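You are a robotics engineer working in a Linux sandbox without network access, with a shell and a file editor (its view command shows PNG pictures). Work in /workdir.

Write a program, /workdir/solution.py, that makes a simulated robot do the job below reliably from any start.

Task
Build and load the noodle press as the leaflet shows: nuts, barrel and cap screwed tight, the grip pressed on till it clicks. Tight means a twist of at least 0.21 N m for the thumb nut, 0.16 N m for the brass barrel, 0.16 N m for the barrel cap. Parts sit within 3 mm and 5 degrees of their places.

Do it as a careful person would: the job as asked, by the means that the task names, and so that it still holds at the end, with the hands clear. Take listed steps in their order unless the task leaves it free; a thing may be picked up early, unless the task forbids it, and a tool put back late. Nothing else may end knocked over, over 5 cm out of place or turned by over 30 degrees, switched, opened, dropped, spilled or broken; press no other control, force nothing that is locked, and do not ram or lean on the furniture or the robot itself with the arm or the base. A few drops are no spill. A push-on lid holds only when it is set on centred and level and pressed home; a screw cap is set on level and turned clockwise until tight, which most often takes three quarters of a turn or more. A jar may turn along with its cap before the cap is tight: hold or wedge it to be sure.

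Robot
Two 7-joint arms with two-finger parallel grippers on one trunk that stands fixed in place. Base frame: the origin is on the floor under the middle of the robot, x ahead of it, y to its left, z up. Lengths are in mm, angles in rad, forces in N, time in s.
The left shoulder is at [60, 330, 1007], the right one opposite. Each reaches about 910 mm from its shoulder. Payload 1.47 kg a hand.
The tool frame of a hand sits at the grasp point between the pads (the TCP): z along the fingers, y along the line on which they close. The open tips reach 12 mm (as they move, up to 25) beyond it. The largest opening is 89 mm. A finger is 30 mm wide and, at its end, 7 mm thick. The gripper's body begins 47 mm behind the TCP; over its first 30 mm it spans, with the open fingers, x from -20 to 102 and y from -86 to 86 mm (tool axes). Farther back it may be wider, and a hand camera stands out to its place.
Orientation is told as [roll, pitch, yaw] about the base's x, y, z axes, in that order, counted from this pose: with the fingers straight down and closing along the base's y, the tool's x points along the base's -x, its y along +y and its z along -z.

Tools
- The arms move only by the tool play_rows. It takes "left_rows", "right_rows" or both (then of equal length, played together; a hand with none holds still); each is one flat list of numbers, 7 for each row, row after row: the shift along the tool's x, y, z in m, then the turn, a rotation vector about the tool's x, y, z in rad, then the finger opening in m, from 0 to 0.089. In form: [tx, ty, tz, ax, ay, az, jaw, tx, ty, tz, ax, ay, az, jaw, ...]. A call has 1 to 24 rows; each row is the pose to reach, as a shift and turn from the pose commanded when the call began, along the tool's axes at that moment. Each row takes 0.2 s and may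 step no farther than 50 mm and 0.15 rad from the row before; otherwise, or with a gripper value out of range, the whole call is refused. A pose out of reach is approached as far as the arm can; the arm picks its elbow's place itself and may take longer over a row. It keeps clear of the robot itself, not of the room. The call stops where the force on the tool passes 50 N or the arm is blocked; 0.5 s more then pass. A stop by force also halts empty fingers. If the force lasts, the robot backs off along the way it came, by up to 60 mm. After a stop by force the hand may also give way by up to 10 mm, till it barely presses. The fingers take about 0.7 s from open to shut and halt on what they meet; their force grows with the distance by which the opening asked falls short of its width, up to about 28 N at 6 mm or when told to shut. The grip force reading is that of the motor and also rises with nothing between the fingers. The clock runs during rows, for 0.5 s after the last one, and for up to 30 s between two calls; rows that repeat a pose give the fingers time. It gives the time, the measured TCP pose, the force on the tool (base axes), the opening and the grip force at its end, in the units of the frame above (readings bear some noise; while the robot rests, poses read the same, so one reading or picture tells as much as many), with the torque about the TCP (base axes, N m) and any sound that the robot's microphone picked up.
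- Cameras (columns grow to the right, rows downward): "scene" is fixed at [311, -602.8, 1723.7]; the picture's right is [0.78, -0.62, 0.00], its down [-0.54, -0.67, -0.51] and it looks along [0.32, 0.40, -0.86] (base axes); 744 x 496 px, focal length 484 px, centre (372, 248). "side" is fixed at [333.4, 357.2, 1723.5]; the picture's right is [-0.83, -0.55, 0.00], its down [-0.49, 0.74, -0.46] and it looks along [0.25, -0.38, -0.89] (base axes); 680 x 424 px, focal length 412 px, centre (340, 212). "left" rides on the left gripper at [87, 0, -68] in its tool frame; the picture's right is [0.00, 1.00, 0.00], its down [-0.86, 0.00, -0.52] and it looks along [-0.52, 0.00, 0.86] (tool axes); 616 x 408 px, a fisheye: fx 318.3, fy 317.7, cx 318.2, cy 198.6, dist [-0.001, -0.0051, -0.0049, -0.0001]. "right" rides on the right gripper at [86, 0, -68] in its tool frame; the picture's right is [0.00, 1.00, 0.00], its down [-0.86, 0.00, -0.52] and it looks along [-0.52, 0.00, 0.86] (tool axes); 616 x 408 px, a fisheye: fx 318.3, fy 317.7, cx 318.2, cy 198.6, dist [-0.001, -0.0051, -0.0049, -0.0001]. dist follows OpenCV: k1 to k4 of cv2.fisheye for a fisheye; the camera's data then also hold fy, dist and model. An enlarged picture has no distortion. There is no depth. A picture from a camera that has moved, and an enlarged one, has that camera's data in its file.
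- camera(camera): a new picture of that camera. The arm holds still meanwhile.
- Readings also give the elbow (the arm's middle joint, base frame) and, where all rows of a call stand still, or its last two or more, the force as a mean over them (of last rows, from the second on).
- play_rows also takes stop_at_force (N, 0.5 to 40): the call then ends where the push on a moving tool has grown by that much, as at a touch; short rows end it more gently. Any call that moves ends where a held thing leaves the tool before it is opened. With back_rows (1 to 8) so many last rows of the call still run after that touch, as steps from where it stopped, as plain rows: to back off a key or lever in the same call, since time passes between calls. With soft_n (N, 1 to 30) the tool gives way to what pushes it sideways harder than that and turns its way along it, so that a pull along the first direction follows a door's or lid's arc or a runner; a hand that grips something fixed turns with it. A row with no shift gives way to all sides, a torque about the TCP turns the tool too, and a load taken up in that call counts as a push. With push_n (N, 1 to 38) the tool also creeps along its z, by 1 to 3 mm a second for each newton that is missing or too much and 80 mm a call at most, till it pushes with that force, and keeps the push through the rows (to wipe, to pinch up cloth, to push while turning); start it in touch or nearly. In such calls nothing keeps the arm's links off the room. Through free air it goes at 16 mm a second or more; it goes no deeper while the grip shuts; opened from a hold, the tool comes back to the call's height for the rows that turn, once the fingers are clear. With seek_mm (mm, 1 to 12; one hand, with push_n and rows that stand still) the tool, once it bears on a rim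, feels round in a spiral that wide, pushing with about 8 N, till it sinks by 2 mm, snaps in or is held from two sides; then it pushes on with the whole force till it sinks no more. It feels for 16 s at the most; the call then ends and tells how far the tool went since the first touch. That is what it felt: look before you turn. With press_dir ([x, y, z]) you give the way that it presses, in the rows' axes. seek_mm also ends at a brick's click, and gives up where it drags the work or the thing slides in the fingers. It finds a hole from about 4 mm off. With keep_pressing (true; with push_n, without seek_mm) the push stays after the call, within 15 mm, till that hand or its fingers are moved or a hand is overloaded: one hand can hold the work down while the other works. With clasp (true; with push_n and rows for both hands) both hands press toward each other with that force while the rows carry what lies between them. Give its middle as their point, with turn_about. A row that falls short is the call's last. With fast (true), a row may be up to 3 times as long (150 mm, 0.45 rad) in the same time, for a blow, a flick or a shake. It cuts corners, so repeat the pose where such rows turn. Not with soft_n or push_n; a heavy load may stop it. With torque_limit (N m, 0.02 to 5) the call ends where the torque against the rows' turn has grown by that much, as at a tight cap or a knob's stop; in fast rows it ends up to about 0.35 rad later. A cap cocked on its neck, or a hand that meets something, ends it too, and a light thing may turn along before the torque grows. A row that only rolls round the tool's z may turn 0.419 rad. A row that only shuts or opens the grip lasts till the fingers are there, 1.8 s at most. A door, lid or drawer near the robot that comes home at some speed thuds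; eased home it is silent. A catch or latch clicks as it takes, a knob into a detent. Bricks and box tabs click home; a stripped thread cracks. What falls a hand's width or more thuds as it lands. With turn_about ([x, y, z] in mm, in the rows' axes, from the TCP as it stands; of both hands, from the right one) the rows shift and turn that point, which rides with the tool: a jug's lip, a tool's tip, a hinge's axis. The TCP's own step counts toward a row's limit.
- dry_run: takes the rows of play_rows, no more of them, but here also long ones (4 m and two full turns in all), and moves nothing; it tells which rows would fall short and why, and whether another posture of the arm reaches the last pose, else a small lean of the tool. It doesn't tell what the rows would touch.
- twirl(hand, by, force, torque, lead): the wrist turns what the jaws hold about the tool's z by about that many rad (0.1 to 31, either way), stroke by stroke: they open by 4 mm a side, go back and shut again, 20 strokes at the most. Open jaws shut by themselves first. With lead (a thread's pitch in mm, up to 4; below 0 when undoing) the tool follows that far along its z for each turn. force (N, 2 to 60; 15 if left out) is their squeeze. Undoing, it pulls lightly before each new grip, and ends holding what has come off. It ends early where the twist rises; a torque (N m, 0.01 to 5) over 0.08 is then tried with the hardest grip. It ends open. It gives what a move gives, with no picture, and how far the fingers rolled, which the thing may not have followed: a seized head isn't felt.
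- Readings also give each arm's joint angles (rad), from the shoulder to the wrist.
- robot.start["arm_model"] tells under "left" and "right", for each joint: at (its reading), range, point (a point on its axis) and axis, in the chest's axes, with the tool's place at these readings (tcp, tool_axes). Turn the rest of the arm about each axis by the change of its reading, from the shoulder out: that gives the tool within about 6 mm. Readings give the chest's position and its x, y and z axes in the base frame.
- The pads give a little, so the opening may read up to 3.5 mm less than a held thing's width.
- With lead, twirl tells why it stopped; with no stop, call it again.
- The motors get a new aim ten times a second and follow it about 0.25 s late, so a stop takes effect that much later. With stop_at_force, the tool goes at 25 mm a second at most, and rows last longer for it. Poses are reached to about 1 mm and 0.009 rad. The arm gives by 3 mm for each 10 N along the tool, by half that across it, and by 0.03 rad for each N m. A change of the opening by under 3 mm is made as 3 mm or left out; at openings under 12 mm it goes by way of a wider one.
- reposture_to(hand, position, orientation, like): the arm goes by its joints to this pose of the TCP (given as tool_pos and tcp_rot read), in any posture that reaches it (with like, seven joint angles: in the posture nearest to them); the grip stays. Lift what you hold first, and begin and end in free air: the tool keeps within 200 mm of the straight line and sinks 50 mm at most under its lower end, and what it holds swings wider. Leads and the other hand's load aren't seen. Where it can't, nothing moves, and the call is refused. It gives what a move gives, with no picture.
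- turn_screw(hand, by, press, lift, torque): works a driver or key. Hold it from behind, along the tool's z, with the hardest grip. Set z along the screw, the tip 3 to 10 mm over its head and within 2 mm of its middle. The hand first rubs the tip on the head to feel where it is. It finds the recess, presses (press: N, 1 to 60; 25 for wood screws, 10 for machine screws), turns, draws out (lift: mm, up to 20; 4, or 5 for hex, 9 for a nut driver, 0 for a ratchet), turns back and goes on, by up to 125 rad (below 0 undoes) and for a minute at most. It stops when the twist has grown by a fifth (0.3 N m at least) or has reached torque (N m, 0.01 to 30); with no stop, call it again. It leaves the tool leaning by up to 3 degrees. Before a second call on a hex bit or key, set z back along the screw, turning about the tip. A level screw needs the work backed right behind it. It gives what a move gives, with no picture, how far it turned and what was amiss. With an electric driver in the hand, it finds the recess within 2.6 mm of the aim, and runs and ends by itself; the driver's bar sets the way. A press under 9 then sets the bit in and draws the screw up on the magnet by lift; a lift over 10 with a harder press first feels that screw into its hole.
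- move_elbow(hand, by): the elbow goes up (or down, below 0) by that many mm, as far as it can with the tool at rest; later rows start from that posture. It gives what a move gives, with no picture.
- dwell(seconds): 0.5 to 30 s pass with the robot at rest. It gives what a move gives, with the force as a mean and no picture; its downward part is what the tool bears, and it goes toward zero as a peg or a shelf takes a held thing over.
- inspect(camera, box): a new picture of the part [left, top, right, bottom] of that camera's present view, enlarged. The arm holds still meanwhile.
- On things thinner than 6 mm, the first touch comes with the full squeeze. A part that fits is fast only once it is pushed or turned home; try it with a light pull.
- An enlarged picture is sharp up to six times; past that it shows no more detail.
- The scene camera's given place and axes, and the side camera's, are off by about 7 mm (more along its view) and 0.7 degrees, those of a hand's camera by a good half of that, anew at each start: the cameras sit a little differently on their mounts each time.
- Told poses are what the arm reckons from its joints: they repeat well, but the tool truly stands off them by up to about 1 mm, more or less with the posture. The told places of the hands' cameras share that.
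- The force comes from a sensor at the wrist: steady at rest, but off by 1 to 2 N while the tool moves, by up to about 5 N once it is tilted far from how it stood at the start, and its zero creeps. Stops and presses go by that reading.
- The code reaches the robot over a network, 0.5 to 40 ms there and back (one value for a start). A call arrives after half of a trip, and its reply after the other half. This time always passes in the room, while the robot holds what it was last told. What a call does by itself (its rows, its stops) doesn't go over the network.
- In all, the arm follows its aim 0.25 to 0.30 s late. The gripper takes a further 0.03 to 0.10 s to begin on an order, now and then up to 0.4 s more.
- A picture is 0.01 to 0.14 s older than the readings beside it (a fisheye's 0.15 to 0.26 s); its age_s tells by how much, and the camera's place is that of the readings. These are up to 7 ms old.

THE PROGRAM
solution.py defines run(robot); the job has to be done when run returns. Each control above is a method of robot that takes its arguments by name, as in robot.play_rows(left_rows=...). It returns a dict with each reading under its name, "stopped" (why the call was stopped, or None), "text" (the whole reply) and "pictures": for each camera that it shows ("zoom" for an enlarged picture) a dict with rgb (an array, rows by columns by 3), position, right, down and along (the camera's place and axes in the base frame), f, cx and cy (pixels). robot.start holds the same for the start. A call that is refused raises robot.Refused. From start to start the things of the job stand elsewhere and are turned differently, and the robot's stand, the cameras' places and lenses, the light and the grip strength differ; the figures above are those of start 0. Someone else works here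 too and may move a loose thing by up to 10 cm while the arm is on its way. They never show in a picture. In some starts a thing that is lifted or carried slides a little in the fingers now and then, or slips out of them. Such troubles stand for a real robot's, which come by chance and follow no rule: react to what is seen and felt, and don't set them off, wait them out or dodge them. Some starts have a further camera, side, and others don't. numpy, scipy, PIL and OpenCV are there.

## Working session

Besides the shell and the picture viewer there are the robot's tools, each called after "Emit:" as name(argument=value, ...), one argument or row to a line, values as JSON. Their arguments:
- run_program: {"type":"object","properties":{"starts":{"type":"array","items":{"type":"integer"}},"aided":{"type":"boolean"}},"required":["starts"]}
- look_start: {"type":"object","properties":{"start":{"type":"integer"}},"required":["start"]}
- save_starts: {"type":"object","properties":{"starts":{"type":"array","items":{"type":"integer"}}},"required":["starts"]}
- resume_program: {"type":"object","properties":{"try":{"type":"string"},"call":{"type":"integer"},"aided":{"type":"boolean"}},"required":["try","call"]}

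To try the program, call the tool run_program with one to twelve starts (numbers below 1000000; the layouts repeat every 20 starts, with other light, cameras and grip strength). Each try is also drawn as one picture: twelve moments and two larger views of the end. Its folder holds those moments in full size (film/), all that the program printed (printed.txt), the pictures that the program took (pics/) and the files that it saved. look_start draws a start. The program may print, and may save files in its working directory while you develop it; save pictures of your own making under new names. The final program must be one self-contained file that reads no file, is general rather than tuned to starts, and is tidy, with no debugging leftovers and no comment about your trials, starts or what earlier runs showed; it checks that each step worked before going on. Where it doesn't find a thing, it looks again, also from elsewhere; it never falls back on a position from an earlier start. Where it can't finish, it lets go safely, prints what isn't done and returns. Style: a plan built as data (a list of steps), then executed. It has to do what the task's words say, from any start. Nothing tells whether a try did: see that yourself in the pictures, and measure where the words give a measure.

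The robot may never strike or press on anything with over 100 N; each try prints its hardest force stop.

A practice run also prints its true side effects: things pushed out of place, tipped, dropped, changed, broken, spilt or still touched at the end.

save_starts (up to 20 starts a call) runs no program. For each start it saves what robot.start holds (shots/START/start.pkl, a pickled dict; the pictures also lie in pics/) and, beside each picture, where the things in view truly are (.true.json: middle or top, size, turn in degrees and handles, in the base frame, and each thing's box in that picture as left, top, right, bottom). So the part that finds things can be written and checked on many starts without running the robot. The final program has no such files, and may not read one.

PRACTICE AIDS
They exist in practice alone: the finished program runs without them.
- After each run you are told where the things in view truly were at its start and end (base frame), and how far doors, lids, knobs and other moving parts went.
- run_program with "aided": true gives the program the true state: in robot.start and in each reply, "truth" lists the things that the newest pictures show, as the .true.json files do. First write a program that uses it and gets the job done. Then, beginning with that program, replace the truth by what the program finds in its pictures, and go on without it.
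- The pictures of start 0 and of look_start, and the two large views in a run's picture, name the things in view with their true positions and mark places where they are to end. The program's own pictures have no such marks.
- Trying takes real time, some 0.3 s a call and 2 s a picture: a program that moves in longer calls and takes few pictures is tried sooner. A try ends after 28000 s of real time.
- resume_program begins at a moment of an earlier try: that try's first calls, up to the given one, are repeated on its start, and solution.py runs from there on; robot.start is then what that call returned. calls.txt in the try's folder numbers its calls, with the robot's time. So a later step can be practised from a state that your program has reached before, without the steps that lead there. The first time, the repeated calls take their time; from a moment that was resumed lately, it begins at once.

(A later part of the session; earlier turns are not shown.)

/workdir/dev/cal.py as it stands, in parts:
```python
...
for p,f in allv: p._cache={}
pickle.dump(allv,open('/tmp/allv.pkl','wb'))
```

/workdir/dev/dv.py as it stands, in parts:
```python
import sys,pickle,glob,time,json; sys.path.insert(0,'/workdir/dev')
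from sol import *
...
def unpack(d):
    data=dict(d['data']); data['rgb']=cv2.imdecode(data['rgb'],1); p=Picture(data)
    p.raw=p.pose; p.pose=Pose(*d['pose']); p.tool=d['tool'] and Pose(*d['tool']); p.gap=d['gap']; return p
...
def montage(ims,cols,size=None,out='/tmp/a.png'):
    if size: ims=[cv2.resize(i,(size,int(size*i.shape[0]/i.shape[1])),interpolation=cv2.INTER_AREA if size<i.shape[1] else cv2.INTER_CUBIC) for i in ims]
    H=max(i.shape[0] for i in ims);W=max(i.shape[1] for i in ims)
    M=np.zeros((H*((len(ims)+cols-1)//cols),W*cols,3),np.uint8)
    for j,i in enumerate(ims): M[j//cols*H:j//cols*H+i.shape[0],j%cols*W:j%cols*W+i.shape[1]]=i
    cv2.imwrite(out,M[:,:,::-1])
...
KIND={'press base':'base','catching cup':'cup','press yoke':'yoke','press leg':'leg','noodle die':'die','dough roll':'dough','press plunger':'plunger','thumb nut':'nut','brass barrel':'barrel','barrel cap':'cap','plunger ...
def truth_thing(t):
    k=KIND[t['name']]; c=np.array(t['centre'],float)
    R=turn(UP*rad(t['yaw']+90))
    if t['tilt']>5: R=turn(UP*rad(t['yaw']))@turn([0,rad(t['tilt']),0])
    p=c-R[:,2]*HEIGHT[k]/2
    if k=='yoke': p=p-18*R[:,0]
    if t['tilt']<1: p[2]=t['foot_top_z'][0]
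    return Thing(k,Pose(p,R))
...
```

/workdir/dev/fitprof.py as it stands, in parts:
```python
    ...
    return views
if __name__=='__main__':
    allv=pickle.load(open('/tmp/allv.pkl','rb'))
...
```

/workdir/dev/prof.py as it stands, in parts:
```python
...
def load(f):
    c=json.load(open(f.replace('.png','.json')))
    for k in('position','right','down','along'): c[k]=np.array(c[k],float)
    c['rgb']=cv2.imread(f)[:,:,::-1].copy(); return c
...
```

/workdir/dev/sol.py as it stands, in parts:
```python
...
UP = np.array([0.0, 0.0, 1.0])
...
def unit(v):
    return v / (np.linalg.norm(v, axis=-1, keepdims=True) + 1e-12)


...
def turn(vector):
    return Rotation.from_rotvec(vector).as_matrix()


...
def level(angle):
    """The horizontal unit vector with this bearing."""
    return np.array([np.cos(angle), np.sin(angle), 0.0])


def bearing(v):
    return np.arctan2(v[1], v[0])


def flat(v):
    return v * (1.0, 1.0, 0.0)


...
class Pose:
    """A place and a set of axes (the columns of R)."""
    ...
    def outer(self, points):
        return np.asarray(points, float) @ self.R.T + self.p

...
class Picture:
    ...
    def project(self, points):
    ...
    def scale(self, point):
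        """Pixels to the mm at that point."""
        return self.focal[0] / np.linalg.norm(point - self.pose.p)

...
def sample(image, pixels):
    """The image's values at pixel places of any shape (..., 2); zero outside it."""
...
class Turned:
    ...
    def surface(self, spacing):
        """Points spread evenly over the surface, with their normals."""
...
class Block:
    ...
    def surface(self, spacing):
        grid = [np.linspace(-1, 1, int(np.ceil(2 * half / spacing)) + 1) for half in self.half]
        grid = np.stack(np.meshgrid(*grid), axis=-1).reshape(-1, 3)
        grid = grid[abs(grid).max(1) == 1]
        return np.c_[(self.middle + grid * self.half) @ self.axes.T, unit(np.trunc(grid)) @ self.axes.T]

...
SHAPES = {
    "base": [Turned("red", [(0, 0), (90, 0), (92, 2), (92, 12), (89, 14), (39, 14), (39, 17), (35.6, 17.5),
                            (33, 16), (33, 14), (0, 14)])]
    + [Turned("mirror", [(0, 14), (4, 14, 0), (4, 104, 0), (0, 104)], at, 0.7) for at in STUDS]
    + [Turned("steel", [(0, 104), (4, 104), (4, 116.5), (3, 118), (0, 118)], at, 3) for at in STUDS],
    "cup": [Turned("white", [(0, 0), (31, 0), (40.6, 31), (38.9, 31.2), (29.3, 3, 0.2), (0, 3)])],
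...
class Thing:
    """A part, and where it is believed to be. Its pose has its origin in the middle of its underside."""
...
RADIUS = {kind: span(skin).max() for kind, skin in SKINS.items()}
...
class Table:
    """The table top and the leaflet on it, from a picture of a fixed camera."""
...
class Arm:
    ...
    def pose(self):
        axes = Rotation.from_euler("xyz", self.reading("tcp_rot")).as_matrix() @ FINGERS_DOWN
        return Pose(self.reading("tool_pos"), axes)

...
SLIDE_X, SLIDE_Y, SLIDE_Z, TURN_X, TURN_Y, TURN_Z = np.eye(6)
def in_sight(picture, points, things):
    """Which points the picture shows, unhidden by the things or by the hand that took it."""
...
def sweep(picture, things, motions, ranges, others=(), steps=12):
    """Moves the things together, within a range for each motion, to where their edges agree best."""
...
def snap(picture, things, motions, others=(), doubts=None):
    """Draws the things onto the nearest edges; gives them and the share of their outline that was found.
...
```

Emit:
run_program(
  starts=[40,41,42,43,44,45,46,47,48,49],
  aided=true,
)

```text
start 40: the program ran to its end; ended at 11 s after 17 calls; force stops 0; side effects: none; picture: runs/008_start40/film.png
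truly, at the start (base frame, mm): press base middle [675.0, -100.0, 799.0], turned -90.0 degrees; catching cup middle [770.0, -299.0, 756.0], turned -97.0 degrees; press yoke middle [666.0, 112.0, 750.0], turned 128.0 degrees; press leg middle [578.0, 302.0, 787.0], turned -98.0 degrees; press leg middle [627.0, 295.0, 787.0], turned -98.0 degrees; press leg middle [677.0, 288.0, 787.0], turned -98.0 degrees; noodle die middle [574.0, -296.0, 748.0], turned -30.0 degrees; dough roll middle [657.0, -289.0, 757.0], turned -127.0 degrees; press plunger middle [650.0, -458.0, 783.0], turned 67.0 degrees; thumb nut middle [810.0, 49.0, 748.0], turned -130.0 degrees; thumb nut middle [523.0, 173.0, 748.0], turned -12.0 degrees; thumb nut middle [828.0, 130.0, 748.0], turned 9.0 degrees; brass barrel middle [538.0, -526.0, 767.0], turned -42.0 degrees; barrel cap middle [656.0, -368.0, 748.0], turned -159.0 degrees; plunger grip middle [886.0, -314.0, 755.0], turned -43.0 degrees
truly, at the end (base frame, mm): press base middle [675.0, -100.0, 799.0], turned -90.0 degrees; catching cup middle [770.0, -299.0, 756.0], turned -97.0 degrees; press yoke middle [666.0, 112.0, 750.0], turned 128.0 degrees; press leg middle [578.0, 302.0, 787.0], turned -98.0 degrees; press leg middle [627.0, 295.0, 787.0], turned -98.0 degrees; press leg middle [677.0, 288.0, 787.0], turned -98.0 degrees; noodle die middle [574.0, -296.0, 748.0], turned -30.0 degrees; dough roll middle [657.0, -289.0, 757.0], turned -127.0 degrees; press plunger middle [650.0, -458.0, 783.0], turned 67.0 degrees; thumb nut middle [810.0, 49.0, 748.0], turned -130.0 degrees; thumb nut middle [523.0, 173.0, 748.0], turned -12.0 degrees; thumb nut middle [828.0, 130.0, 748.0], turned 9.0 degrees; brass barrel middle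 [538.0, -526.0, 767.0], turned -42.0 degrees; barrel cap middle [656.0, -368.0, 748.0], turned -159.0 degrees; plunger grip middle [886.0, -314.0, 755.0], turned -43.0 degrees; green cruet middle [140.0, -860.0, 797.0], turned -180.0 degrees

start 41: the program ran to its end; ended at 9 s after 18 calls; force stops 0; side effects: none; picture: runs/008_start41/film.png
truly, at the start (base frame, mm): press base middle [422.0, -503.0, 799.0], turned -131.0 degrees; catching cup middle [598.0, -573.0, 756.0], turned 46.0 degrees; press yoke middle [698.0, -447.0, 750.0], turned 149.0 degrees; press leg middle [704.0, -201.0, 787.0], turned -132.0 degrees; press leg middle [741.0, -234.0, 787.0], turned -132.0 degrees; press leg middle [779.0, -267.0, 787.0], turned -132.0 degrees; noodle die middle [567.0, -303.0, 748.0], turned -176.0 degrees; dough roll middle [484.0, -682.0, 757.0], turned -113.0 degrees; press plunger middle [345.0, -785.0, 783.0], turned -135.0 degrees; thumb nut middle [549.0, -399.0, 748.0], turned 56.0 degrees; thumb nut middle [458.0, -321.0, 748.0], turned -163.0 degrees; thumb nut middle [623.0, -171.0, 748.0], turned -30.0 degrees; brass barrel middle [323.0, -669.0, 767.0], turned 12.0 degrees; barrel cap middle [46.0, -660.0, 748.0], turned -152.0 degrees; plunger grip middle [135.0, -760.0, 755.0], turned -110.0 degrees
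truly, at the end (base frame, mm): press base middle [422.0, -503.0, 799.0], turned -131.0 degrees; catching cup middle [598.0, -573.0, 756.0], turned 46.0 degrees; press yoke middle [698.0, -447.0, 750.0], turned 149.0 degrees; press leg middle [704.0, -201.0, 787.0], turned -132.0 degrees; press leg middle [741.0, -234.0, 787.0], turned -132.0 degrees; press leg middle [779.0, -267.0, 787.0], turned -132.0 degrees; noodle die middle [567.0, -303.0, 748.0], turned -176.0 degrees; dough roll middle [484.0, -682.0, 757.0], turned -113.0 degrees; press plunger middle [345.0, -785.0, 783.0], turned -135.0 degrees; thumb nut middle [549.0, -399.0, 748.0], turned 56.0 degrees; thumb nut middle [458.0, -321.0, 748.0], turned -163.0 degrees; thumb nut middle [623.0, -171.0, 748.0], turned -30.0 degrees; brass barrel middle [323.0, -669.0, 767.0], turned 12.0 degrees; barrel cap middle [46.0, -660.0, 748.0], turned -152.0 degrees; plunger grip middle [135.0, -760.0, 755.0], turned -110.0 degrees

start 42: the program ran to its end; ended at 11 s after 15 calls; force stops 0; side effects: none; picture: runs/008_start42/film.png
truly, at the start (base frame, mm): press base middle [675.0, -150.0, 799.0], turned -90.0 degrees; catching cup middle [794.0, -339.0, 756.0], turned -130.0 degrees; press yoke middle [703.0, 67.0, 750.0], turned -81.0 degrees; press leg middle [616.0, 245.0, 787.0], turned -80.0 degrees; press leg middle [665.0, 253.0, 787.0], turned -80.0 degrees; press leg middle [714.0, 262.0, 787.0], turned -80.0 degrees; noodle die middle [543.0, -101.0, 748.0], turned -107.0 degrees; dough roll middle [789.0, -450.0, 757.0], turned -126.0 degrees; press plunger middle [534.0, -304.0, 783.0], turned 137.0 degrees; thumb nut middle [549.0, 51.0, 748.0], turned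 -28.0 degrees; thumb nut middle [544.0, 109.0, 748.0], turned 155.0 degrees; thumb nut middle [517.0, 251.0, 748.0], turned -116.0 degrees; brass barrel middle [602.0, -467.0, 767.0], turned 11.0 degrees; barrel cap middle [826.0, -140.0, 748.0], turned -158.0 degrees; plunger grip middle [649.0, -596.0, 755.0], turned 130.0 degrees; peg board middle [665.0, 253.0, 754.0], turned -80.0 degrees
truly, at the end (base frame, mm): press base middle [675.0, -150.0, 799.0], turned -90.0 degrees; catching cup middle [794.0, -339.0, 756.0], turned -130.0 degrees; press yoke middle [703.0, 67.0, 750.0], turned -81.0 degrees; press leg middle [616.0, 245.0, 787.0], turned -80.0 degrees; press leg middle [665.0, 253.0, 787.0], turned -80.0 degrees; press leg middle [714.0, 262.0, 787.0], turned -80.0 degrees; noodle die middle [543.0, -101.0, 748.0], turned -107.0 degrees; dough roll middle [789.0, -450.0, 757.0], turned -126.0 degrees; press plunger middle [534.0, -304.0, 783.0], turned 137.0 degrees; thumb nut middle [549.0, 51.0, 748.0], turned -28.0 degrees; thumb nut middle [544.0, 109.0, 748.0], turned 155.0 degrees; thumb nut middle [517.0, 251.0, 748.0], turned -116.0 degrees; brass barrel middle [602.0, -467.0, 767.0], turned 11.0 degrees; barrel cap middle [826.0, -140.0, 748.0], turned -158.0 degrees; plunger grip middle [649.0, -596.0, 755.0], turned 130.0 degrees; green cruet middle [140.0, -910.0, 797.0], turned -180.0 degrees

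start 43: the program ran to its end; ended at 9 s after 17 calls; force stops 0; side effects: none; picture: runs/008_start43/film.png
truly, at the start (base frame, mm): press base middle [662.0, -65.0, 799.0], turned 89.0 degrees; catching cup middle [763.0, -239.0, 756.0], turned 6.0 degrees; press yoke middle [693.0, 160.0, 750.0], turned -90.0 degrees; press leg middle [644.0, 350.0, 787.0], turned -118.0 degrees; press leg middle [688.0, 326.0, 787.0], turned -118.0 degrees; press leg middle [732.0, 302.0, 787.0], turned -118.0 degrees; noodle die middle [781.0, -325.0, 748.0], turned -166.0 degrees; dough roll middle [658.0, -410.0, 757.0], turned 57.0 degrees; press plunger middle [660.0, -302.0, 783.0], turned -159.0 degrees; thumb nut middle [847.0, -59.0, 748.0], turned 8.0 degrees; thumb nut middle [793.0, 77.0, 748.0], turned -91.0 degrees; thumb nut middle [591.0, 208.0, 748.0], turned 115.0 degrees; brass barrel middle [749.0, -411.0, 767.0], turned 98.0 degrees; barrel cap middle [551.0, -287.0, 748.0], turned -52.0 degrees; plunger grip middle [547.0, -377.0, 755.0], turned -113.0 degrees; green cruet middle [140.0, -810.0, 797.0], turned -180.0 degrees
truly, at the end (base frame, mm): press base middle [662.0, -65.0, 799.0], turned 89.0 degrees; catching cup middle [763.0, -239.0, 756.0], turned 6.0 degrees; press yoke middle [693.0, 160.0, 750.0], turned -90.0 degrees; press leg middle [644.0, 350.0, 787.0], turned -118.0 degrees; press leg middle [688.0, 326.0, 787.0], turned -118.0 degrees; press leg middle [732.0, 302.0, 787.0], turned -118.0 degrees; noodle die middle [781.0, -325.0, 748.0], turned -166.0 degrees; dough roll middle [658.0, -410.0, 757.0], turned 57.0 degrees; press plunger middle [660.0, -302.0, 783.0], turned -159.0 degrees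; thumb nut middle [847.0, -59.0, 748.0], turned 8.0 degrees; thumb nut middle [793.0, 77.0, 748.0], turned -91.0 degrees; thumb nut middle [591.0, 208.0, 748.0], turned 115.0 degrees; brass barrel middle [749.0, -411.0, 767.0], turned 98.0 degrees; barrel cap middle [551.0, -287.0, 748.0], turned -52.0 degrees; plunger grip middle [547.0, -377.0, 755.0], turned -113.0 degrees; green cruet middle [140.0, -810.0, 797.0], turned -180.0 degrees

start 44: the program ran to its end; ended at 8 s after 14 calls; force stops 0; side effects: none; picture: runs/008_start44/film.png
truly, at the start (base frame, mm): press base middle [687.0, -43.0, 799.0], turned -1.0 degrees; catching cup middle [832.0, -230.0, 756.0], turned 72.0 degrees; press yoke middle [808.0, 165.0, 750.0], turned -118.0 degrees; press leg middle [615.0, 349.0, 787.0], turned -103.0 degrees; press leg middle [663.0, 338.0, 787.0], turned -103.0 degrees; press leg middle [712.0, 327.0, 787.0], turned -103.0 degrees; noodle die middle [543.0, -76.0, 748.0], turned 69.0 degrees; dough roll middle [555.0, -361.0, 757.0], turned 16.0 degrees; press plunger middle [570.0, -476.0, 783.0], turned -154.0 degrees; thumb nut middle [546.0, 20.0, 748.0], turned -77.0 degrees; thumb nut middle [544.0, 299.0, 748.0], turned -39.0 degrees; thumb nut middle [837.0, 314.0, 748.0], turned -41.0 degrees; brass barrel middle [647.0, -288.0, 767.0], turned 156.0 degrees; barrel cap middle [548.0, -241.0, 748.0], turned -66.0 degrees; plunger grip middle [768.0, -426.0, 755.0], turned -24.0 degrees
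truly, at the end (base frame, mm): press base middle [687.0, -43.0, 799.0], turned -1.0 degrees; catching cup middle [832.0, -230.0, 756.0], turned 72.0 degrees; press yoke middle [808.0, 165.0, 750.0], turned -118.0 degrees; press leg middle [615.0, 349.0, 787.0], turned -103.0 degrees; press leg middle [663.0, 338.0, 787.0], turned -103.0 degrees; press leg middle [712.0, 327.0, 787.0], turned -103.0 degrees; noodle die middle [543.0, -76.0, 748.0], turned 69.0 degrees; dough roll middle [555.0, -361.0, 757.0], turned 16.0 degrees; press plunger middle [570.0, -476.0, 783.0], turned -154.0 degrees; thumb nut middle [546.0, 20.0, 748.0], turned -77.0 degrees; thumb nut middle [544.0, 299.0, 748.0], turned -39.0 degrees; thumb nut middle [837.0, 314.0, 748.0], turned -41.0 degrees; brass barrel middle [647.0, -288.0, 767.0], turned 156.0 degrees; barrel cap middle [548.0, -241.0, 748.0], turned -66.0 degrees; plunger grip middle [768.0, -426.0, 755.0], turned -24.0 degrees; green cruet middle [140.0, -810.0, 797.0], turned -180.0 degrees

start 45: the program ran to its end; ended at 9 s after 14 calls; force stops 0; side effects: none; picture: runs/008_start45/film.png
truly, at the start (base frame, mm): press base middle [675.0, -100.0, 799.0], turned -90.0 degrees; catching cup middle [869.0, -216.0, 756.0], turned 14.0 degrees; press yoke middle [755.0, 103.0, 750.0], turned -105.0 degrees; press leg middle [649.0, 268.0, 787.0], turned -106.0 degrees; press leg middle [697.0, 254.0, 787.0], turned -106.0 degrees; press leg middle [745.0, 241.0, 787.0], turned -106.0 degrees; noodle die middle [666.0, -354.0, 748.0], turned -168.0 degrees; dough roll middle [825.0, -49.0, 757.0], turned 39.0 degrees; press plunger middle [538.0, -161.0, 783.0], turned -18.0 degrees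; thumb nut middle [600.0, -348.0, 748.0], turned 76.0 degrees; thumb nut middle [589.0, 58.0, 748.0], turned 37.0 degrees; thumb nut middle [546.0, 258.0, 748.0], turned -162.0 degrees; brass barrel middle [624.0, -440.0, 767.0], turned 14.0 degrees; barrel cap middle [789.0, -435.0, 748.0], turned -120.0 degrees; plunger grip middle [634.0, -236.0, 755.0], turned -13.0 degrees
truly, at the end (base frame, mm): press base middle [675.0, -100.0, 799.0], turned -90.0 degrees; catching cup middle [869.0, -216.0, 756.0], turned 14.0 degrees; press yoke middle [755.0, 103.0, 750.0], turned -105.0 degrees; press leg middle [649.0, 268.0, 787.0], turned -106.0 degrees; press leg middle [697.0, 254.0, 787.0], turned -106.0 degrees; press leg middle [745.0, 241.0, 787.0], turned -106.0 degrees; noodle die middle [666.0, -354.0, 748.0], turned -168.0 degrees; dough roll middle [825.0, -49.0, 757.0], turned 39.0 degrees; press plunger middle [538.0, -161.0, 783.0], turned -18.0 degrees; thumb nut middle [600.0, -348.0, 748.0], turned 76.0 degrees; thumb nut middle [589.0, 58.0, 748.0], turned 37.0 degrees; thumb nut middle [546.0, 258.0, 748.0], turned -162.0 degrees; brass barrel middle [624.0, -440.0, 767.0], turned 14.0 degrees; barrel cap middle [789.0, -435.0, 748.0], turned -120.0 degrees; plunger grip middle [634.0, -236.0, 755.0], turned -13.0 degrees; green cruet middle [140.0, -860.0, 797.0], turned -180.0 degrees

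start 46: the program ran to its end; ended at 11 s after 13 calls; force stops 0; side effects: none; picture: runs/008_start46/film.png
truly, at the start (base frame, mm): press base middle [671.0, -91.0, 799.0], turned -85.0 degrees; catching cup middle [718.0, -446.0, 756.0], turned 89.0 degrees; press yoke middle [743.0, 177.0, 750.0], turned 79.0 degrees; press leg middle [656.0, 346.0, 787.0], turned -98.0 degrees; press leg middle [705.0, 339.0, 787.0], turned -98.0 degrees; press leg middle [755.0, 332.0, 787.0], turned -98.0 degrees; noodle die middle [543.0, -437.0, 748.0], turned -119.0 degrees; dough roll middle [850.0, -69.0, 757.0], turned 65.0 degrees; press plunger middle [856.0, -174.0, 783.0], turned -83.0 degrees; thumb nut middle [586.0, 132.0, 748.0], turned -160.0 degrees; thumb nut middle [574.0, 215.0, 748.0], turned 172.0 degrees; thumb nut middle [535.0, 130.0, 748.0], turned -7.0 degrees; brass barrel middle [646.0, -274.0, 767.0], turned 125.0 degrees; barrel cap middle [514.0, -158.0, 748.0], turned -27.0 degrees; plunger grip middle [813.0, -288.0, 755.0], turned -1.0 degrees
truly, at the end (base frame, mm): press base middle [671.0, -91.0, 799.0], turned -85.0 degrees; catching cup middle [718.0, -446.0, 756.0], turned 89.0 degrees; press yoke middle [743.0, 177.0, 750.0], turned 79.0 degrees; press leg middle [656.0, 346.0, 787.0], turned -98.0 degrees; press leg middle [705.0, 339.0, 787.0], turned -98.0 degrees; press leg middle [755.0, 332.0, 787.0], turned -98.0 degrees; noodle die middle [543.0, -437.0, 748.0], turned -119.0 degrees; dough roll middle [850.0, -69.0, 757.0], turned 65.0 degrees; press plunger middle [856.0, -174.0, 783.0], turned -83.0 degrees; thumb nut middle [586.0, 132.0, 748.0], turned -160.0 degrees; thumb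 nut middle [574.0, 215.0, 748.0], turned 172.0 degrees; thumb nut middle [535.0, 130.0, 748.0], turned -7.0 degrees; brass barrel middle [646.0, -274.0, 767.0], turned 125.0 degrees; barrel cap middle [514.0, -158.0, 748.0], turned -27.0 degrees; plunger grip middle [813.0, -288.0, 755.0], turned -1.0 degrees; green cruet middle [140.0, -810.0, 797.0], turned -180.0 degrees

start 47: the program ran to its end; ended at 11 s after 17 calls; force stops 0; side effects: none; picture: runs/008_start47/film.png
truly, at the start (base frame, mm): press base middle [691.0, -55.0, 799.0], turned -96.0 degrees; catching cup middle [779.0, -233.0, 756.0], turned -176.0 degrees; press yoke middle [700.0, 142.0, 750.0], turned 90.0 degrees; press leg middle [634.0, 327.0, 787.0], turned -72.0 degrees; press leg middle [682.0, 343.0, 787.0], turned -72.0 degrees; press leg middle [729.0, 359.0, 787.0], turned -72.0 degrees; noodle die middle [589.0, -279.0, 748.0], turned 76.0 degrees; dough roll middle [535.0, -114.0, 757.0], turned -91.0 degrees; press plunger middle [510.0, -353.0, 783.0], turned 178.0 degrees; thumb nut middle [594.0, 166.0, 748.0], turned 69.0 degrees; thumb nut middle [597.0, 250.0, 748.0], turned 177.0 degrees; thumb nut middle [545.0, 70.0, 748.0], turned 37.0 degrees; brass barrel middle [739.0, -450.0, 767.0], turned 16.0 degrees; barrel cap middle [646.0, -351.0, 748.0], turned 175.0 degrees; plunger grip middle [614.0, -463.0, 755.0], turned 124.0 degrees
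truly, at the end (base frame, mm): press base middle [691.0, -55.0, 799.0], turned -96.0 degrees; catching cup middle [779.0, -233.0, 756.0], turned -176.0 degrees; press yoke middle [700.0, 142.0, 750.0], turned 90.0 degrees; press leg middle [634.0, 327.0, 787.0], turned -72.0 degrees; press leg middle [682.0, 343.0, 787.0], turned -72.0 degrees; press leg middle [729.0, 359.0, 787.0], turned -72.0 degrees; noodle die middle [589.0, -279.0, 748.0], turned 76.0 degrees; dough roll middle [535.0, -114.0, 757.0], turned -91.0 degrees; press plunger middle [510.0, -353.0, 783.0], turned 178.0 degrees; thumb nut middle [594.0, 166.0, 748.0], turned 69.0 degrees; thumb nut middle [597.0, 250.0, 748.0], turned 177.0 degrees; thumb nut middle [545.0, 70.0, 748.0], turned 37.0 degrees; brass barrel middle [739.0, -450.0, 767.0], turned 16.0 degrees; barrel cap middle [646.0, -351.0, 748.0], turned 175.0 degrees; plunger grip middle [614.0, -463.0, 755.0], turned 124.0 degrees; green cruet middle [140.0, -810.0, 797.0], turned -180.0 degrees

start 48: the program ran to its end; ended at 12 s after 17 calls; force stops 0; side effects: none; picture: runs/008_start48/film.png
truly, at the start (base frame, mm): press base middle [675.0, -150.0, 799.0], turned -90.0 degrees; catching cup middle [865.0, -168.0, 756.0], turned 13.0 degrees; press yoke middle [698.0, 58.0, 750.0], turned -138.0 degrees; press leg middle [618.0, 233.0, 787.0], turned -106.0 degrees; press leg middle [666.0, 220.0, 787.0], turned -106.0 degrees; press leg middle [714.0, 206.0, 787.0], turned -106.0 degrees; noodle die middle [565.0, -329.0, 748.0], turned -130.0 degrees; dough roll middle [889.0, -281.0, 757.0], turned 161.0 degrees; press plunger middle [543.0, -534.0, 783.0], turned -85.0 degrees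; thumb nut middle [529.0, -226.0, 748.0], turned -148.0 degrees; thumb nut middle [531.0, 34.0, 748.0], turned 40.0 degrees; thumb nut middle [868.0, -79.0, 748.0], turned 75.0 degrees; brass barrel middle [639.0, -443.0, 767.0], turned 70.0 degrees; barrel cap middle [805.0, -550.0, 748.0], turned 84.0 degrees; plunger grip middle [730.0, -367.0, 755.0], turned -36.0 degrees
truly, at the end (base frame, mm): press base middle [675.0, -150.0, 799.0], turned -90.0 degrees; catching cup middle [865.0, -168.0, 756.0], turned 13.0 degrees; press yoke middle [698.0, 58.0, 750.0], turned -138.0 degrees; press leg middle [618.0, 233.0, 787.0], turned -106.0 degrees; press leg middle [666.0, 220.0, 787.0], turned -106.0 degrees; press leg middle [714.0, 206.0, 787.0], turned -106.0 degrees; noodle die middle [565.0, -329.0, 748.0], turned -130.0 degrees; dough roll middle [889.0, -281.0, 757.0], turned 161.0 degrees; press plunger middle [543.0, -534.0, 783.0], turned -85.0 degrees; thumb nut middle [529.0, -226.0, 748.0], turned -148.0 degrees; thumb nut middle [531.0, 34.0, 748.0], turned 40.0 degrees; thumb nut middle [868.0, -79.0, 748.0], turned 75.0 degrees; brass barrel middle [639.0, -443.0, 767.0], turned 70.0 degrees; barrel cap middle [805.0, -550.0, 748.0], turned 84.0 degrees; plunger grip middle [730.0, -367.0, 755.0], turned -36.0 degrees; green cruet middle [140.0, -910.0, 797.0], turned -180.0 degrees

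start 49: the program ran to its end; ended at 12 s after 15 calls; force stops 0; side effects: none; picture: runs/008_start49/film.png
truly, at the start (base frame, mm): press base middle [608.0, -41.0, 799.0], turned 86.0 degrees; catching cup middle [828.0, -134.0, 756.0], turned -122.0 degrees; press yoke middle [849.0, 221.0, 750.0], turned 105.0 degrees; press leg middle [616.0, 331.0, 787.0], turned -93.0 degrees; press leg middle [666.0, 328.0, 787.0], turned -93.0 degrees; press leg middle [716.0, 326.0, 787.0], turned -93.0 degrees; noodle die middle [758.0, -312.0, 748.0], turned 143.0 degrees; dough roll middle [746.0, -21.0, 757.0], turned -24.0 degrees; press plunger middle [843.0, -25.0, 783.0], turned 144.0 degrees; thumb nut middle [677.0, 161.0, 748.0], turned 112.0 degrees; thumb nut middle [659.0, 243.0, 748.0], turned -152.0 degrees; thumb nut middle [659.0, 389.0, 748.0], turned 4.0 degrees; brass barrel middle [573.0, -349.0, 767.0], turned -69.0 degrees; barrel cap middle [666.0, -244.0, 748.0], turned 175.0 degrees; plunger grip middle [642.0, -432.0, 755.0], turned 87.0 degrees
truly, at the end (base frame, mm): press base middle [608.0, -41.0, 799.0], turned 86.0 degrees; catching cup middle [828.0, -134.0, 756.0], turned -122.0 degrees; press yoke middle [849.0, 221.0, 750.0], turned 105.0 degrees; press leg middle [616.0, 331.0, 787.0], turned -93.0 degrees; press leg middle [666.0, 328.0, 787.0], turned -93.0 degrees; press leg middle [716.0, 326.0, 787.0], turned -93.0 degrees; noodle die middle [758.0, -312.0, 748.0], turned 143.0 degrees; dough roll middle [746.0, -21.0, 757.0], turned -24.0 degrees; press plunger middle [843.0, -25.0, 783.0], turned 144.0 degrees; thumb nut middle [677.0, 161.0, 748.0], turned 112.0 degrees; thumb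 nut middle [659.0, 243.0, 748.0], turned -152.0 degrees; thumb nut middle [659.0, 389.0, 748.0], turned 4.0 degrees; brass barrel middle [573.0, -349.0, 767.0], turned -69.0 degrees; barrel cap middle [666.0, -244.0, 748.0], turned 175.0 degrees; plunger grip middle [642.0, -432.0, 755.0], turned 87.0 degrees; green cruet middle [140.0, -810.0, 797.0], turned -180.0 degrees
```

```bash
cd /workdir; cat > dev/mos.py <<'E'
import sys; sys.path.insert(0,'/workdir/dev')
from dv import *
def truths(s):
    T={}
    for f in glob.glob(f'/workdir/shots/{s%20}/pics/*.true.json'):
        for t in json.load(open(f))['things']:
            if t['name'] in KIND: T[t['name'],tuple(t['centre'])]=t
    return sorted([truth_thing(t) for t in T.values()],key=lambda t:list(SHAPES).index(t.kind))
def mosaics(cam='scene'):
    for d in sorted(glob.glob('/workdir/runs/00[68]_start*/data.pkl')):
        D=pickle.load(open(d,'rb')); s=int(d.split('start')[1].split('/')[0])
        if cam in D: yield s,unpack(D[cam]),Table(unpack(D['first'] if 'first' in D else D['start']['scene'])),truths(s)
if __name__=='__main__':
    ims=[]
    for s,p,T,th in mosaics():
        th=sweep(p,[t for t in th if t.kind!='rack'],[SLIDE_X,SLIDE_Y],[35,35])
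        for k in SHAPES:
            if k=='rack': continue
            L=[t for t in th if t.kind==k]; t=L[len(L)//2]; u=p.project(t.middle); h=int((80 if k=='leg' else RADIUS[k]+22)*2*p.scale(t.middle))
            ims.append(cv2.getRectSubPix(p.rgb,(h,h),tuple(map(float,u))))
    montage(ims,11,100)
E
python dev/mos.py
```

```text
(no output)
```

View /tmp/a.png

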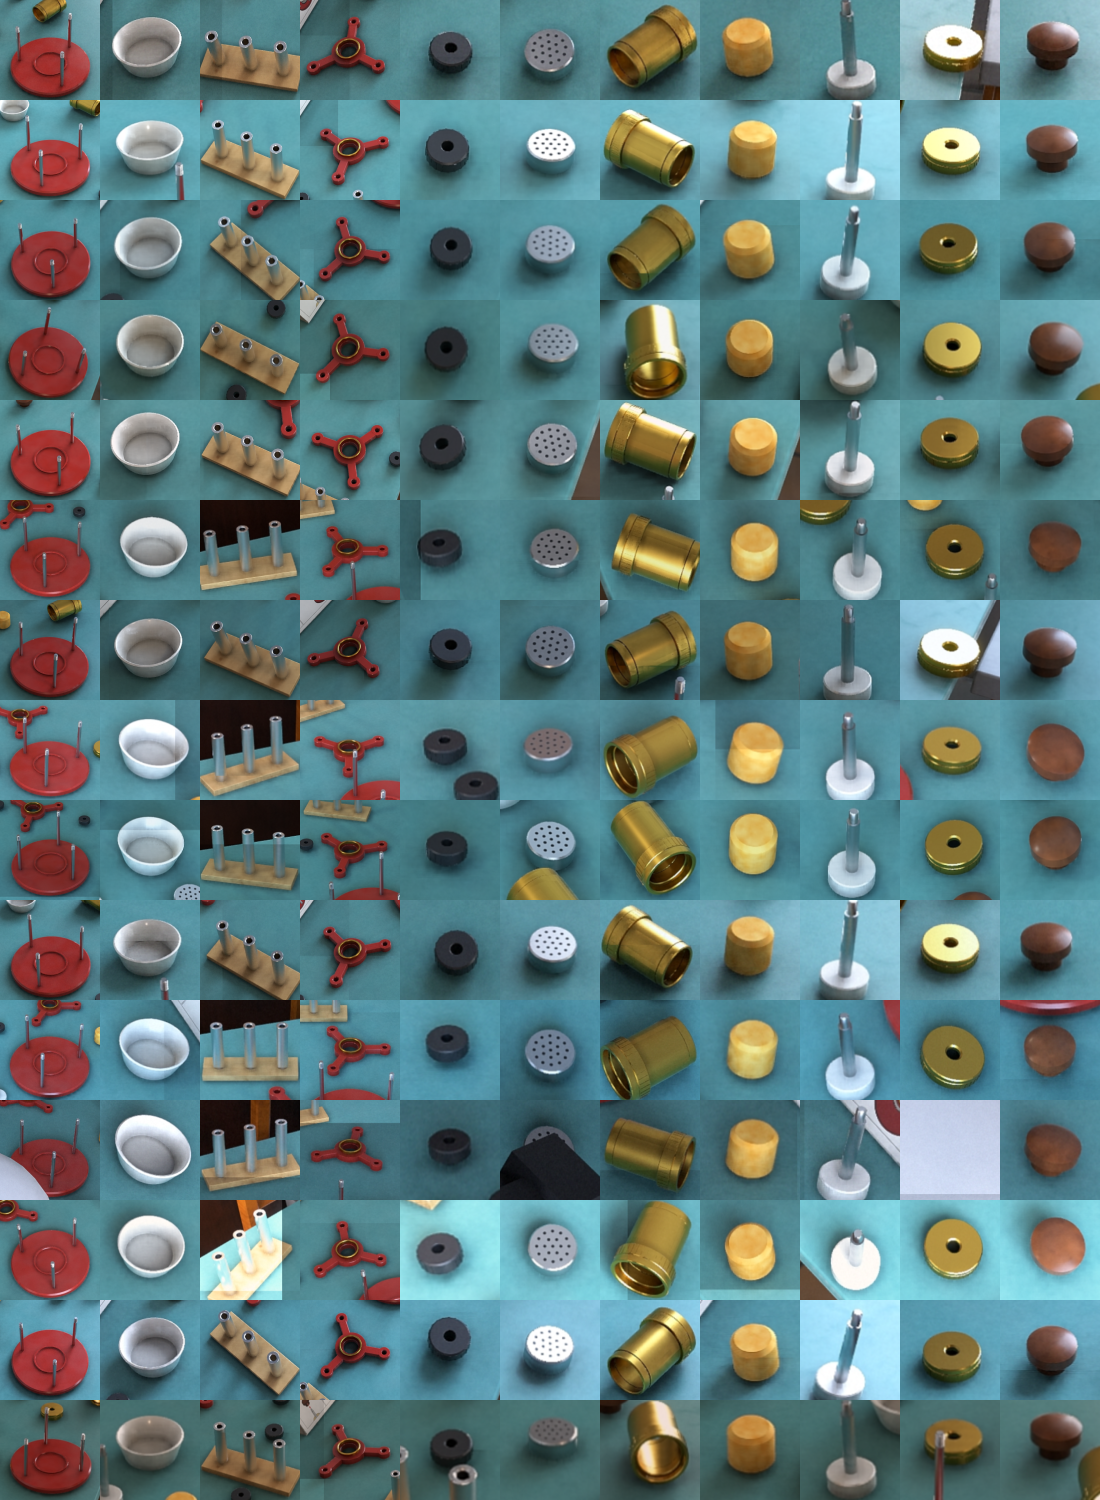

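```bash
cd /workdir; cut -c1-220 runs/008_start46/calls.txt | head -8; cat runs/008_start46/printed.txt; python - <<'E'
import sys; sys.path.insert(0,'/workdir/dev')
from dv import *
ims=[]
for s in (46,47):
    D=pickle.load(open(f'/workdir/runs/008_start{s}/data.pkl','rb'))
    ims+=[unpack(D['whole']).rgb,unpack(D['scene']).rgb]
    print(unpack(D['whole']).pose.p)
montage(ims,2,600)
for s in range(20):
    S=pickle.load(open(f'shots/{s}/start.pkl','rb')); print(s,np.round(S['pictures']['scene']['position']),'side' in S['pictures'],end='; ')
E
```

```text
1 5.2 s play_rows
2 10.6 s play_rows
3 10.7 s inspect
4 10.7 s inspect
5 10.8 s inspect
6 10.8 s inspect
7 10.9 s inspect
8 11.0 s inspect
[ 264.4 -729.5 1479.5]
[ 326.2 -519.7 1678.4]
0 [ 311. -603. 1724.] True; 1 [ 697.   -4. 1697.] True; 2 [ 390.  500. 1578.] True; 3 [ 406.  417. 1677.] True; 4 [ 417.  884. 1817.] True; 5 [ 497. -720. 1564.] True; 6 [ 335. 1289. 1905.] True; 7 [ 537. -782. 1502.] True; 8 [ 468.  545. 1529.] True; 9 [ 433. -588. 1640.] True; 10 [ 231. -841. 1518.] True; 11 [ 323.  689. 1751.] True; 12 [ 482. -626. 1657.] True; 13 [ 418. -767. 1685.] True; 14 [ 837.  196. 1516.] True; 15 [ 388.  488. 1693.] True; 16 [ 509. -785. 1501.] True; 17 [ 508.  127. 1652.] True; 18 [ 149. -586. 1773.] True; 19 [ 354. -883. 1454.] True; 
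```

View /tmp/a.png

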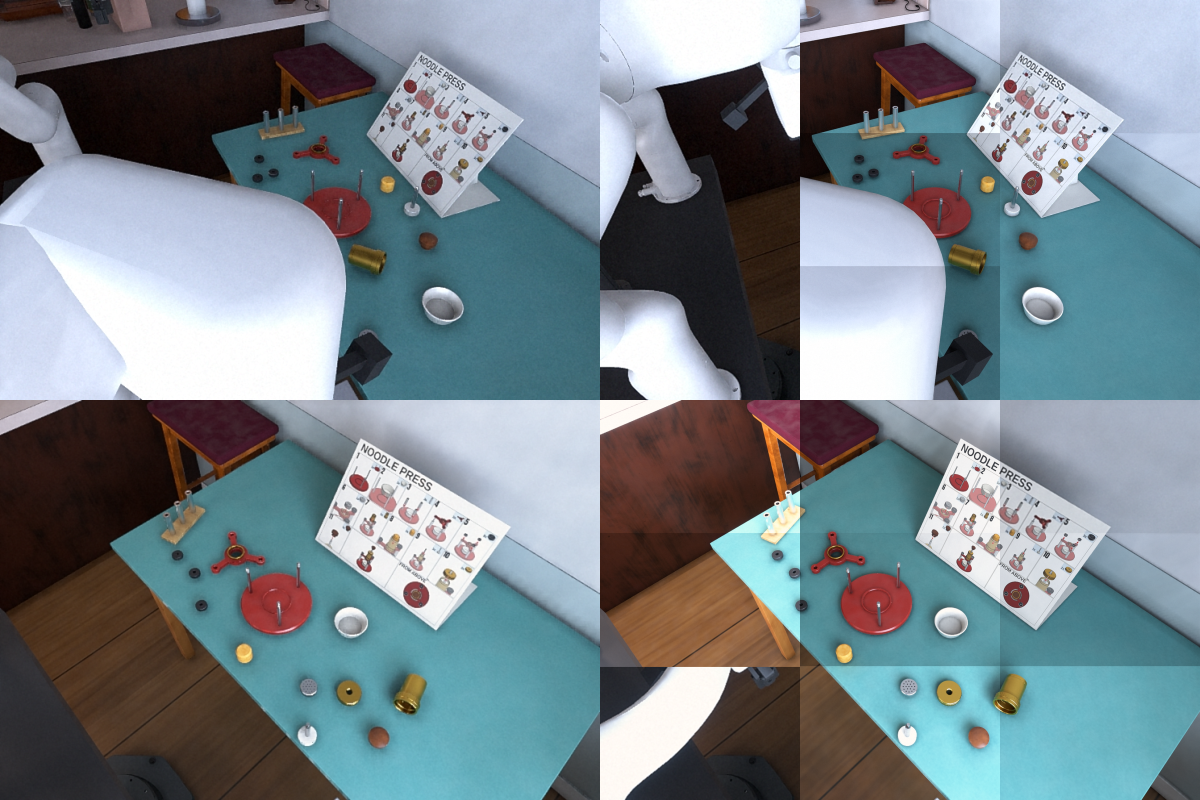

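```bash
cd /workdir; python dev/cal.py >/dev/null; cat > dev/colstat.py <<'E'
import sys; sys.path.insert(0,'/workdir/dev')
from mos import *
import matplotlib; matplotlib.use('Agg'); import matplotlib.pyplot as plt
V=pickle.load(open('/tmp/allv.pkl','rb')); XY=[SLIDE_X,SLIDE_Y]
for cam in('scene','side'):
  for s,p,T,th in mosaics(cam):
    legs=[t for t in th if t.kind=='leg']
    th=[t for t in th if t.kind!='rack']+[Thing('rack',Pose(flat(sum(l.pose.p for l in legs)/3)+UP*740,turn(UP*bearing(legs[0].pose.p-legs[1].pose.p))))]
    th=sweep(p,th,XY,[35,35])
    for t in th:
        if t.kind=='barrel': continue
        (f,),q=snap(p,sweep(p,[t],XY,[8,8]),XY)
        if q>0.35: V.append((p,f))
    p._cache={}
C={}
for p,f in V:
    im=cv2.GaussianBlur(p.rgb,(0,0),1).astype(np.float32)
    for s in f.solids:
        S=s.surface(12 if f.kind=='base' else 5); P=f.pose.outer(S[:,:3]+0.3*S[:,3:]); N=S[:,3:]@f.pose.R.T
        ok=in_sight(p,P,[f])&(np.sum(N*unit(p.pose.p-P),1)>0.35)
        ring=f.pose.p+(RADIUS[f.kind]+25)*np.array([level(a) for a in np.arange(0,6.28,0.3)]); ring[:,2]=740
        tb=np.median(sample(im,p.project(ring)),0)
        c=sample(im,p.project(P[ok])) if ok.any() else np.zeros((0,3))
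        C.setdefault(s.colour,[]).append(np.c_[c,np.tile(tb,(len(c),1))])
    C.setdefault('table',[]).append(np.c_[sample(im,p.project(ring)),np.tile(tb,(len(ring),1))])
C={k:np.vstack(v) for k,v in C.items()}; pickle.dump(C,open('/tmp/C.pkl','wb'))
fig,ax=plt.subplots(1,2,figsize=(15,7))
for (k,c),col in zip(C.items(),['red','silver','blue','teal','pink','olive','black','orange','saddlebrown','lime']):
    c=c[np.random.permutation(len(c))[:900]]+8; L=np.log(c)
    ax[0].plot(L[:,0]-L[:,1],L[:,1]-L[:,2],'.',ms=2,c=col,label=k); ax[1].plot(L[:,0]-L[:,1],L[:,1]-L[:,4],'.',ms=2,c=col)
ax[0].legend(markerscale=6); ax[1].set_ylim(-2,1.5); [a.grid() for a in ax]; plt.tight_layout(); plt.savefig('/tmp/a.png',dpi=80)
E
python dev/colstat.py
```

```text
Traceback (most recent call last):
  File "/workdir/dev/colstat.py", line 3, in <module>
    import matplotlib; matplotlib.use('Agg'); import matplotlib.pyplot as plt
    ^^^^^^^^^^^^^^^^^
ModuleNotFoundError: No module named 'matplotlib'
```

View /tmp/a.png

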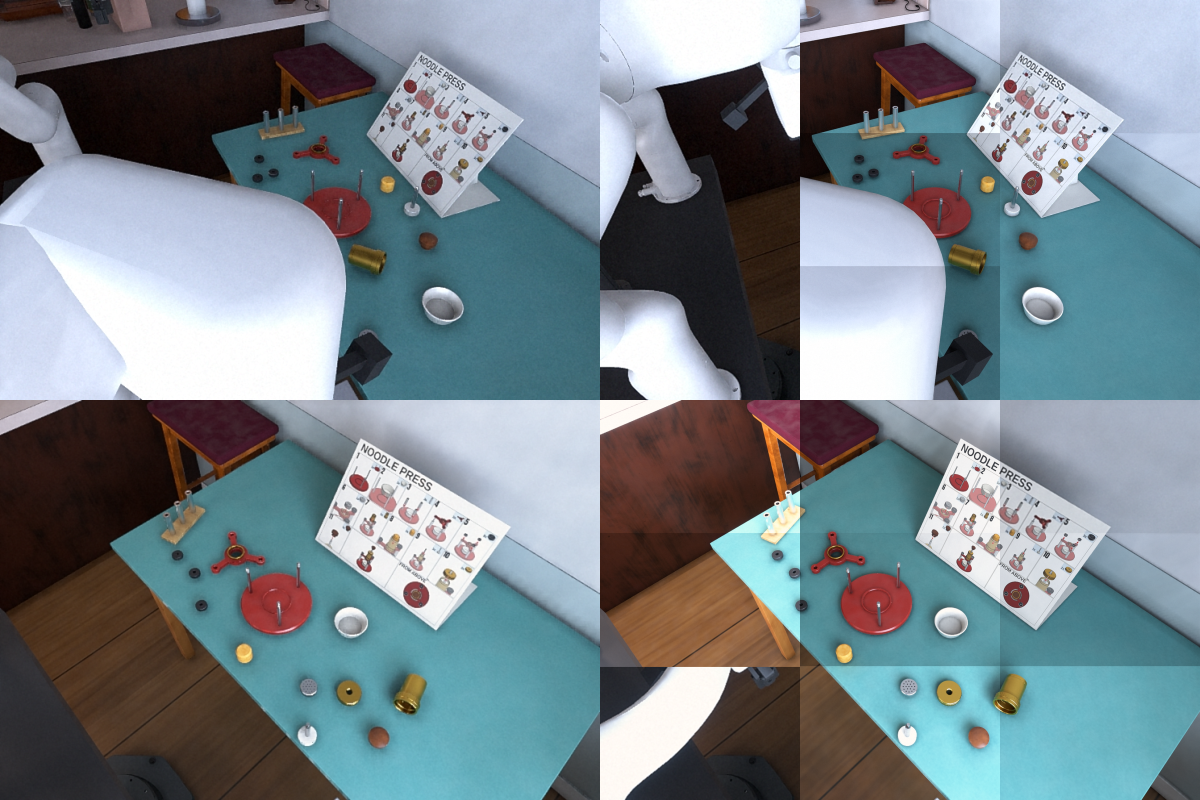

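```bash
cd /workdir; python - <<'E'
s=open('dev/colstat.py').read()
s=s.replace("import matplotlib; matplotlib.use('Agg'); import matplotlib.pyplot as plt\n","")
s=s[:s.index('fig,ax')]+'''for k,c in C.items():
    L=np.log(c+8); q=[3,15,50,85,97]
    print(f'{k:7}','r/g',np.percentile(L[:,0]-L[:,1],q),'g/b',np.percentile(L[:,1]-L[:,2],q),'g/table',np.percentile(L[:,1]-L[:,4],q))
'''
open('dev/colstat.py','w').write(s)
E
python dev/colstat.py
```

```text
red     r/g [0.28 0.75 0.94 1.06 1.13] g/b [-0.09 -0.04  0.    0.06  0.14] g/table [-1.65 -1.15 -0.9  -0.74 -0.45]
mirror  r/g [-0.52 -0.37 -0.1   0.17  0.84] g/b [-0.13 -0.09 -0.02  0.2   0.33] g/table [-1.25 -0.59 -0.1   0.06  0.18]
steel   r/g [-0.19 -0.11 -0.03  0.02  0.1 ] g/b [-0.15 -0.1  -0.06 -0.01  0.04] g/table [-0.93 -0.34 -0.04  0.3   0.45]
table   r/g [-0.58 -0.53 -0.47 -0.15  0.21] g/b [-0.13 -0.1  -0.06  0.01  0.33] g/table [-0.74 -0.18  0.    0.07  0.22]
brass   r/g [-0.27 -0.01  0.18  0.33  0.99] g/b [0.   0.38 0.67 0.79 0.91] g/table [-1.62 -0.83 -0.32  0.15  0.5 ]
brown   r/g [-0.14  0.11  0.35  0.44  0.48] g/b [-0.07  0.03  0.19  0.29  0.36] g/table [-1.61 -1.1  -0.71 -0.44  0.11]
white   r/g [-0.2  -0.1  -0.02  0.02  0.06] g/b [-0.09 -0.06 -0.02  0.03  0.08] g/table [-0.49 -0.15  0.15  0.4   0.57]
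dough   r/g [0.04 0.15 0.23 0.29 0.35] g/b [0.35 0.53 0.65 0.73 0.81] g/table [-0.59 -0.31  0.18  0.32  0.46]
black   r/g [-0.45 -0.31 -0.1  -0.02  0.02] g/b [-0.18 -0.15 -0.1  -0.05 -0.01] g/table [-1.99 -1.24 -0.9  -0.7  -0.44]
wood    r/g [-0.19  0.02  0.16  0.22  0.28] g/b [-0.03  0.12  0.29  0.36  0.4 ] g/table [-0.64 -0.29 -0.06  0.1   0.51]
```

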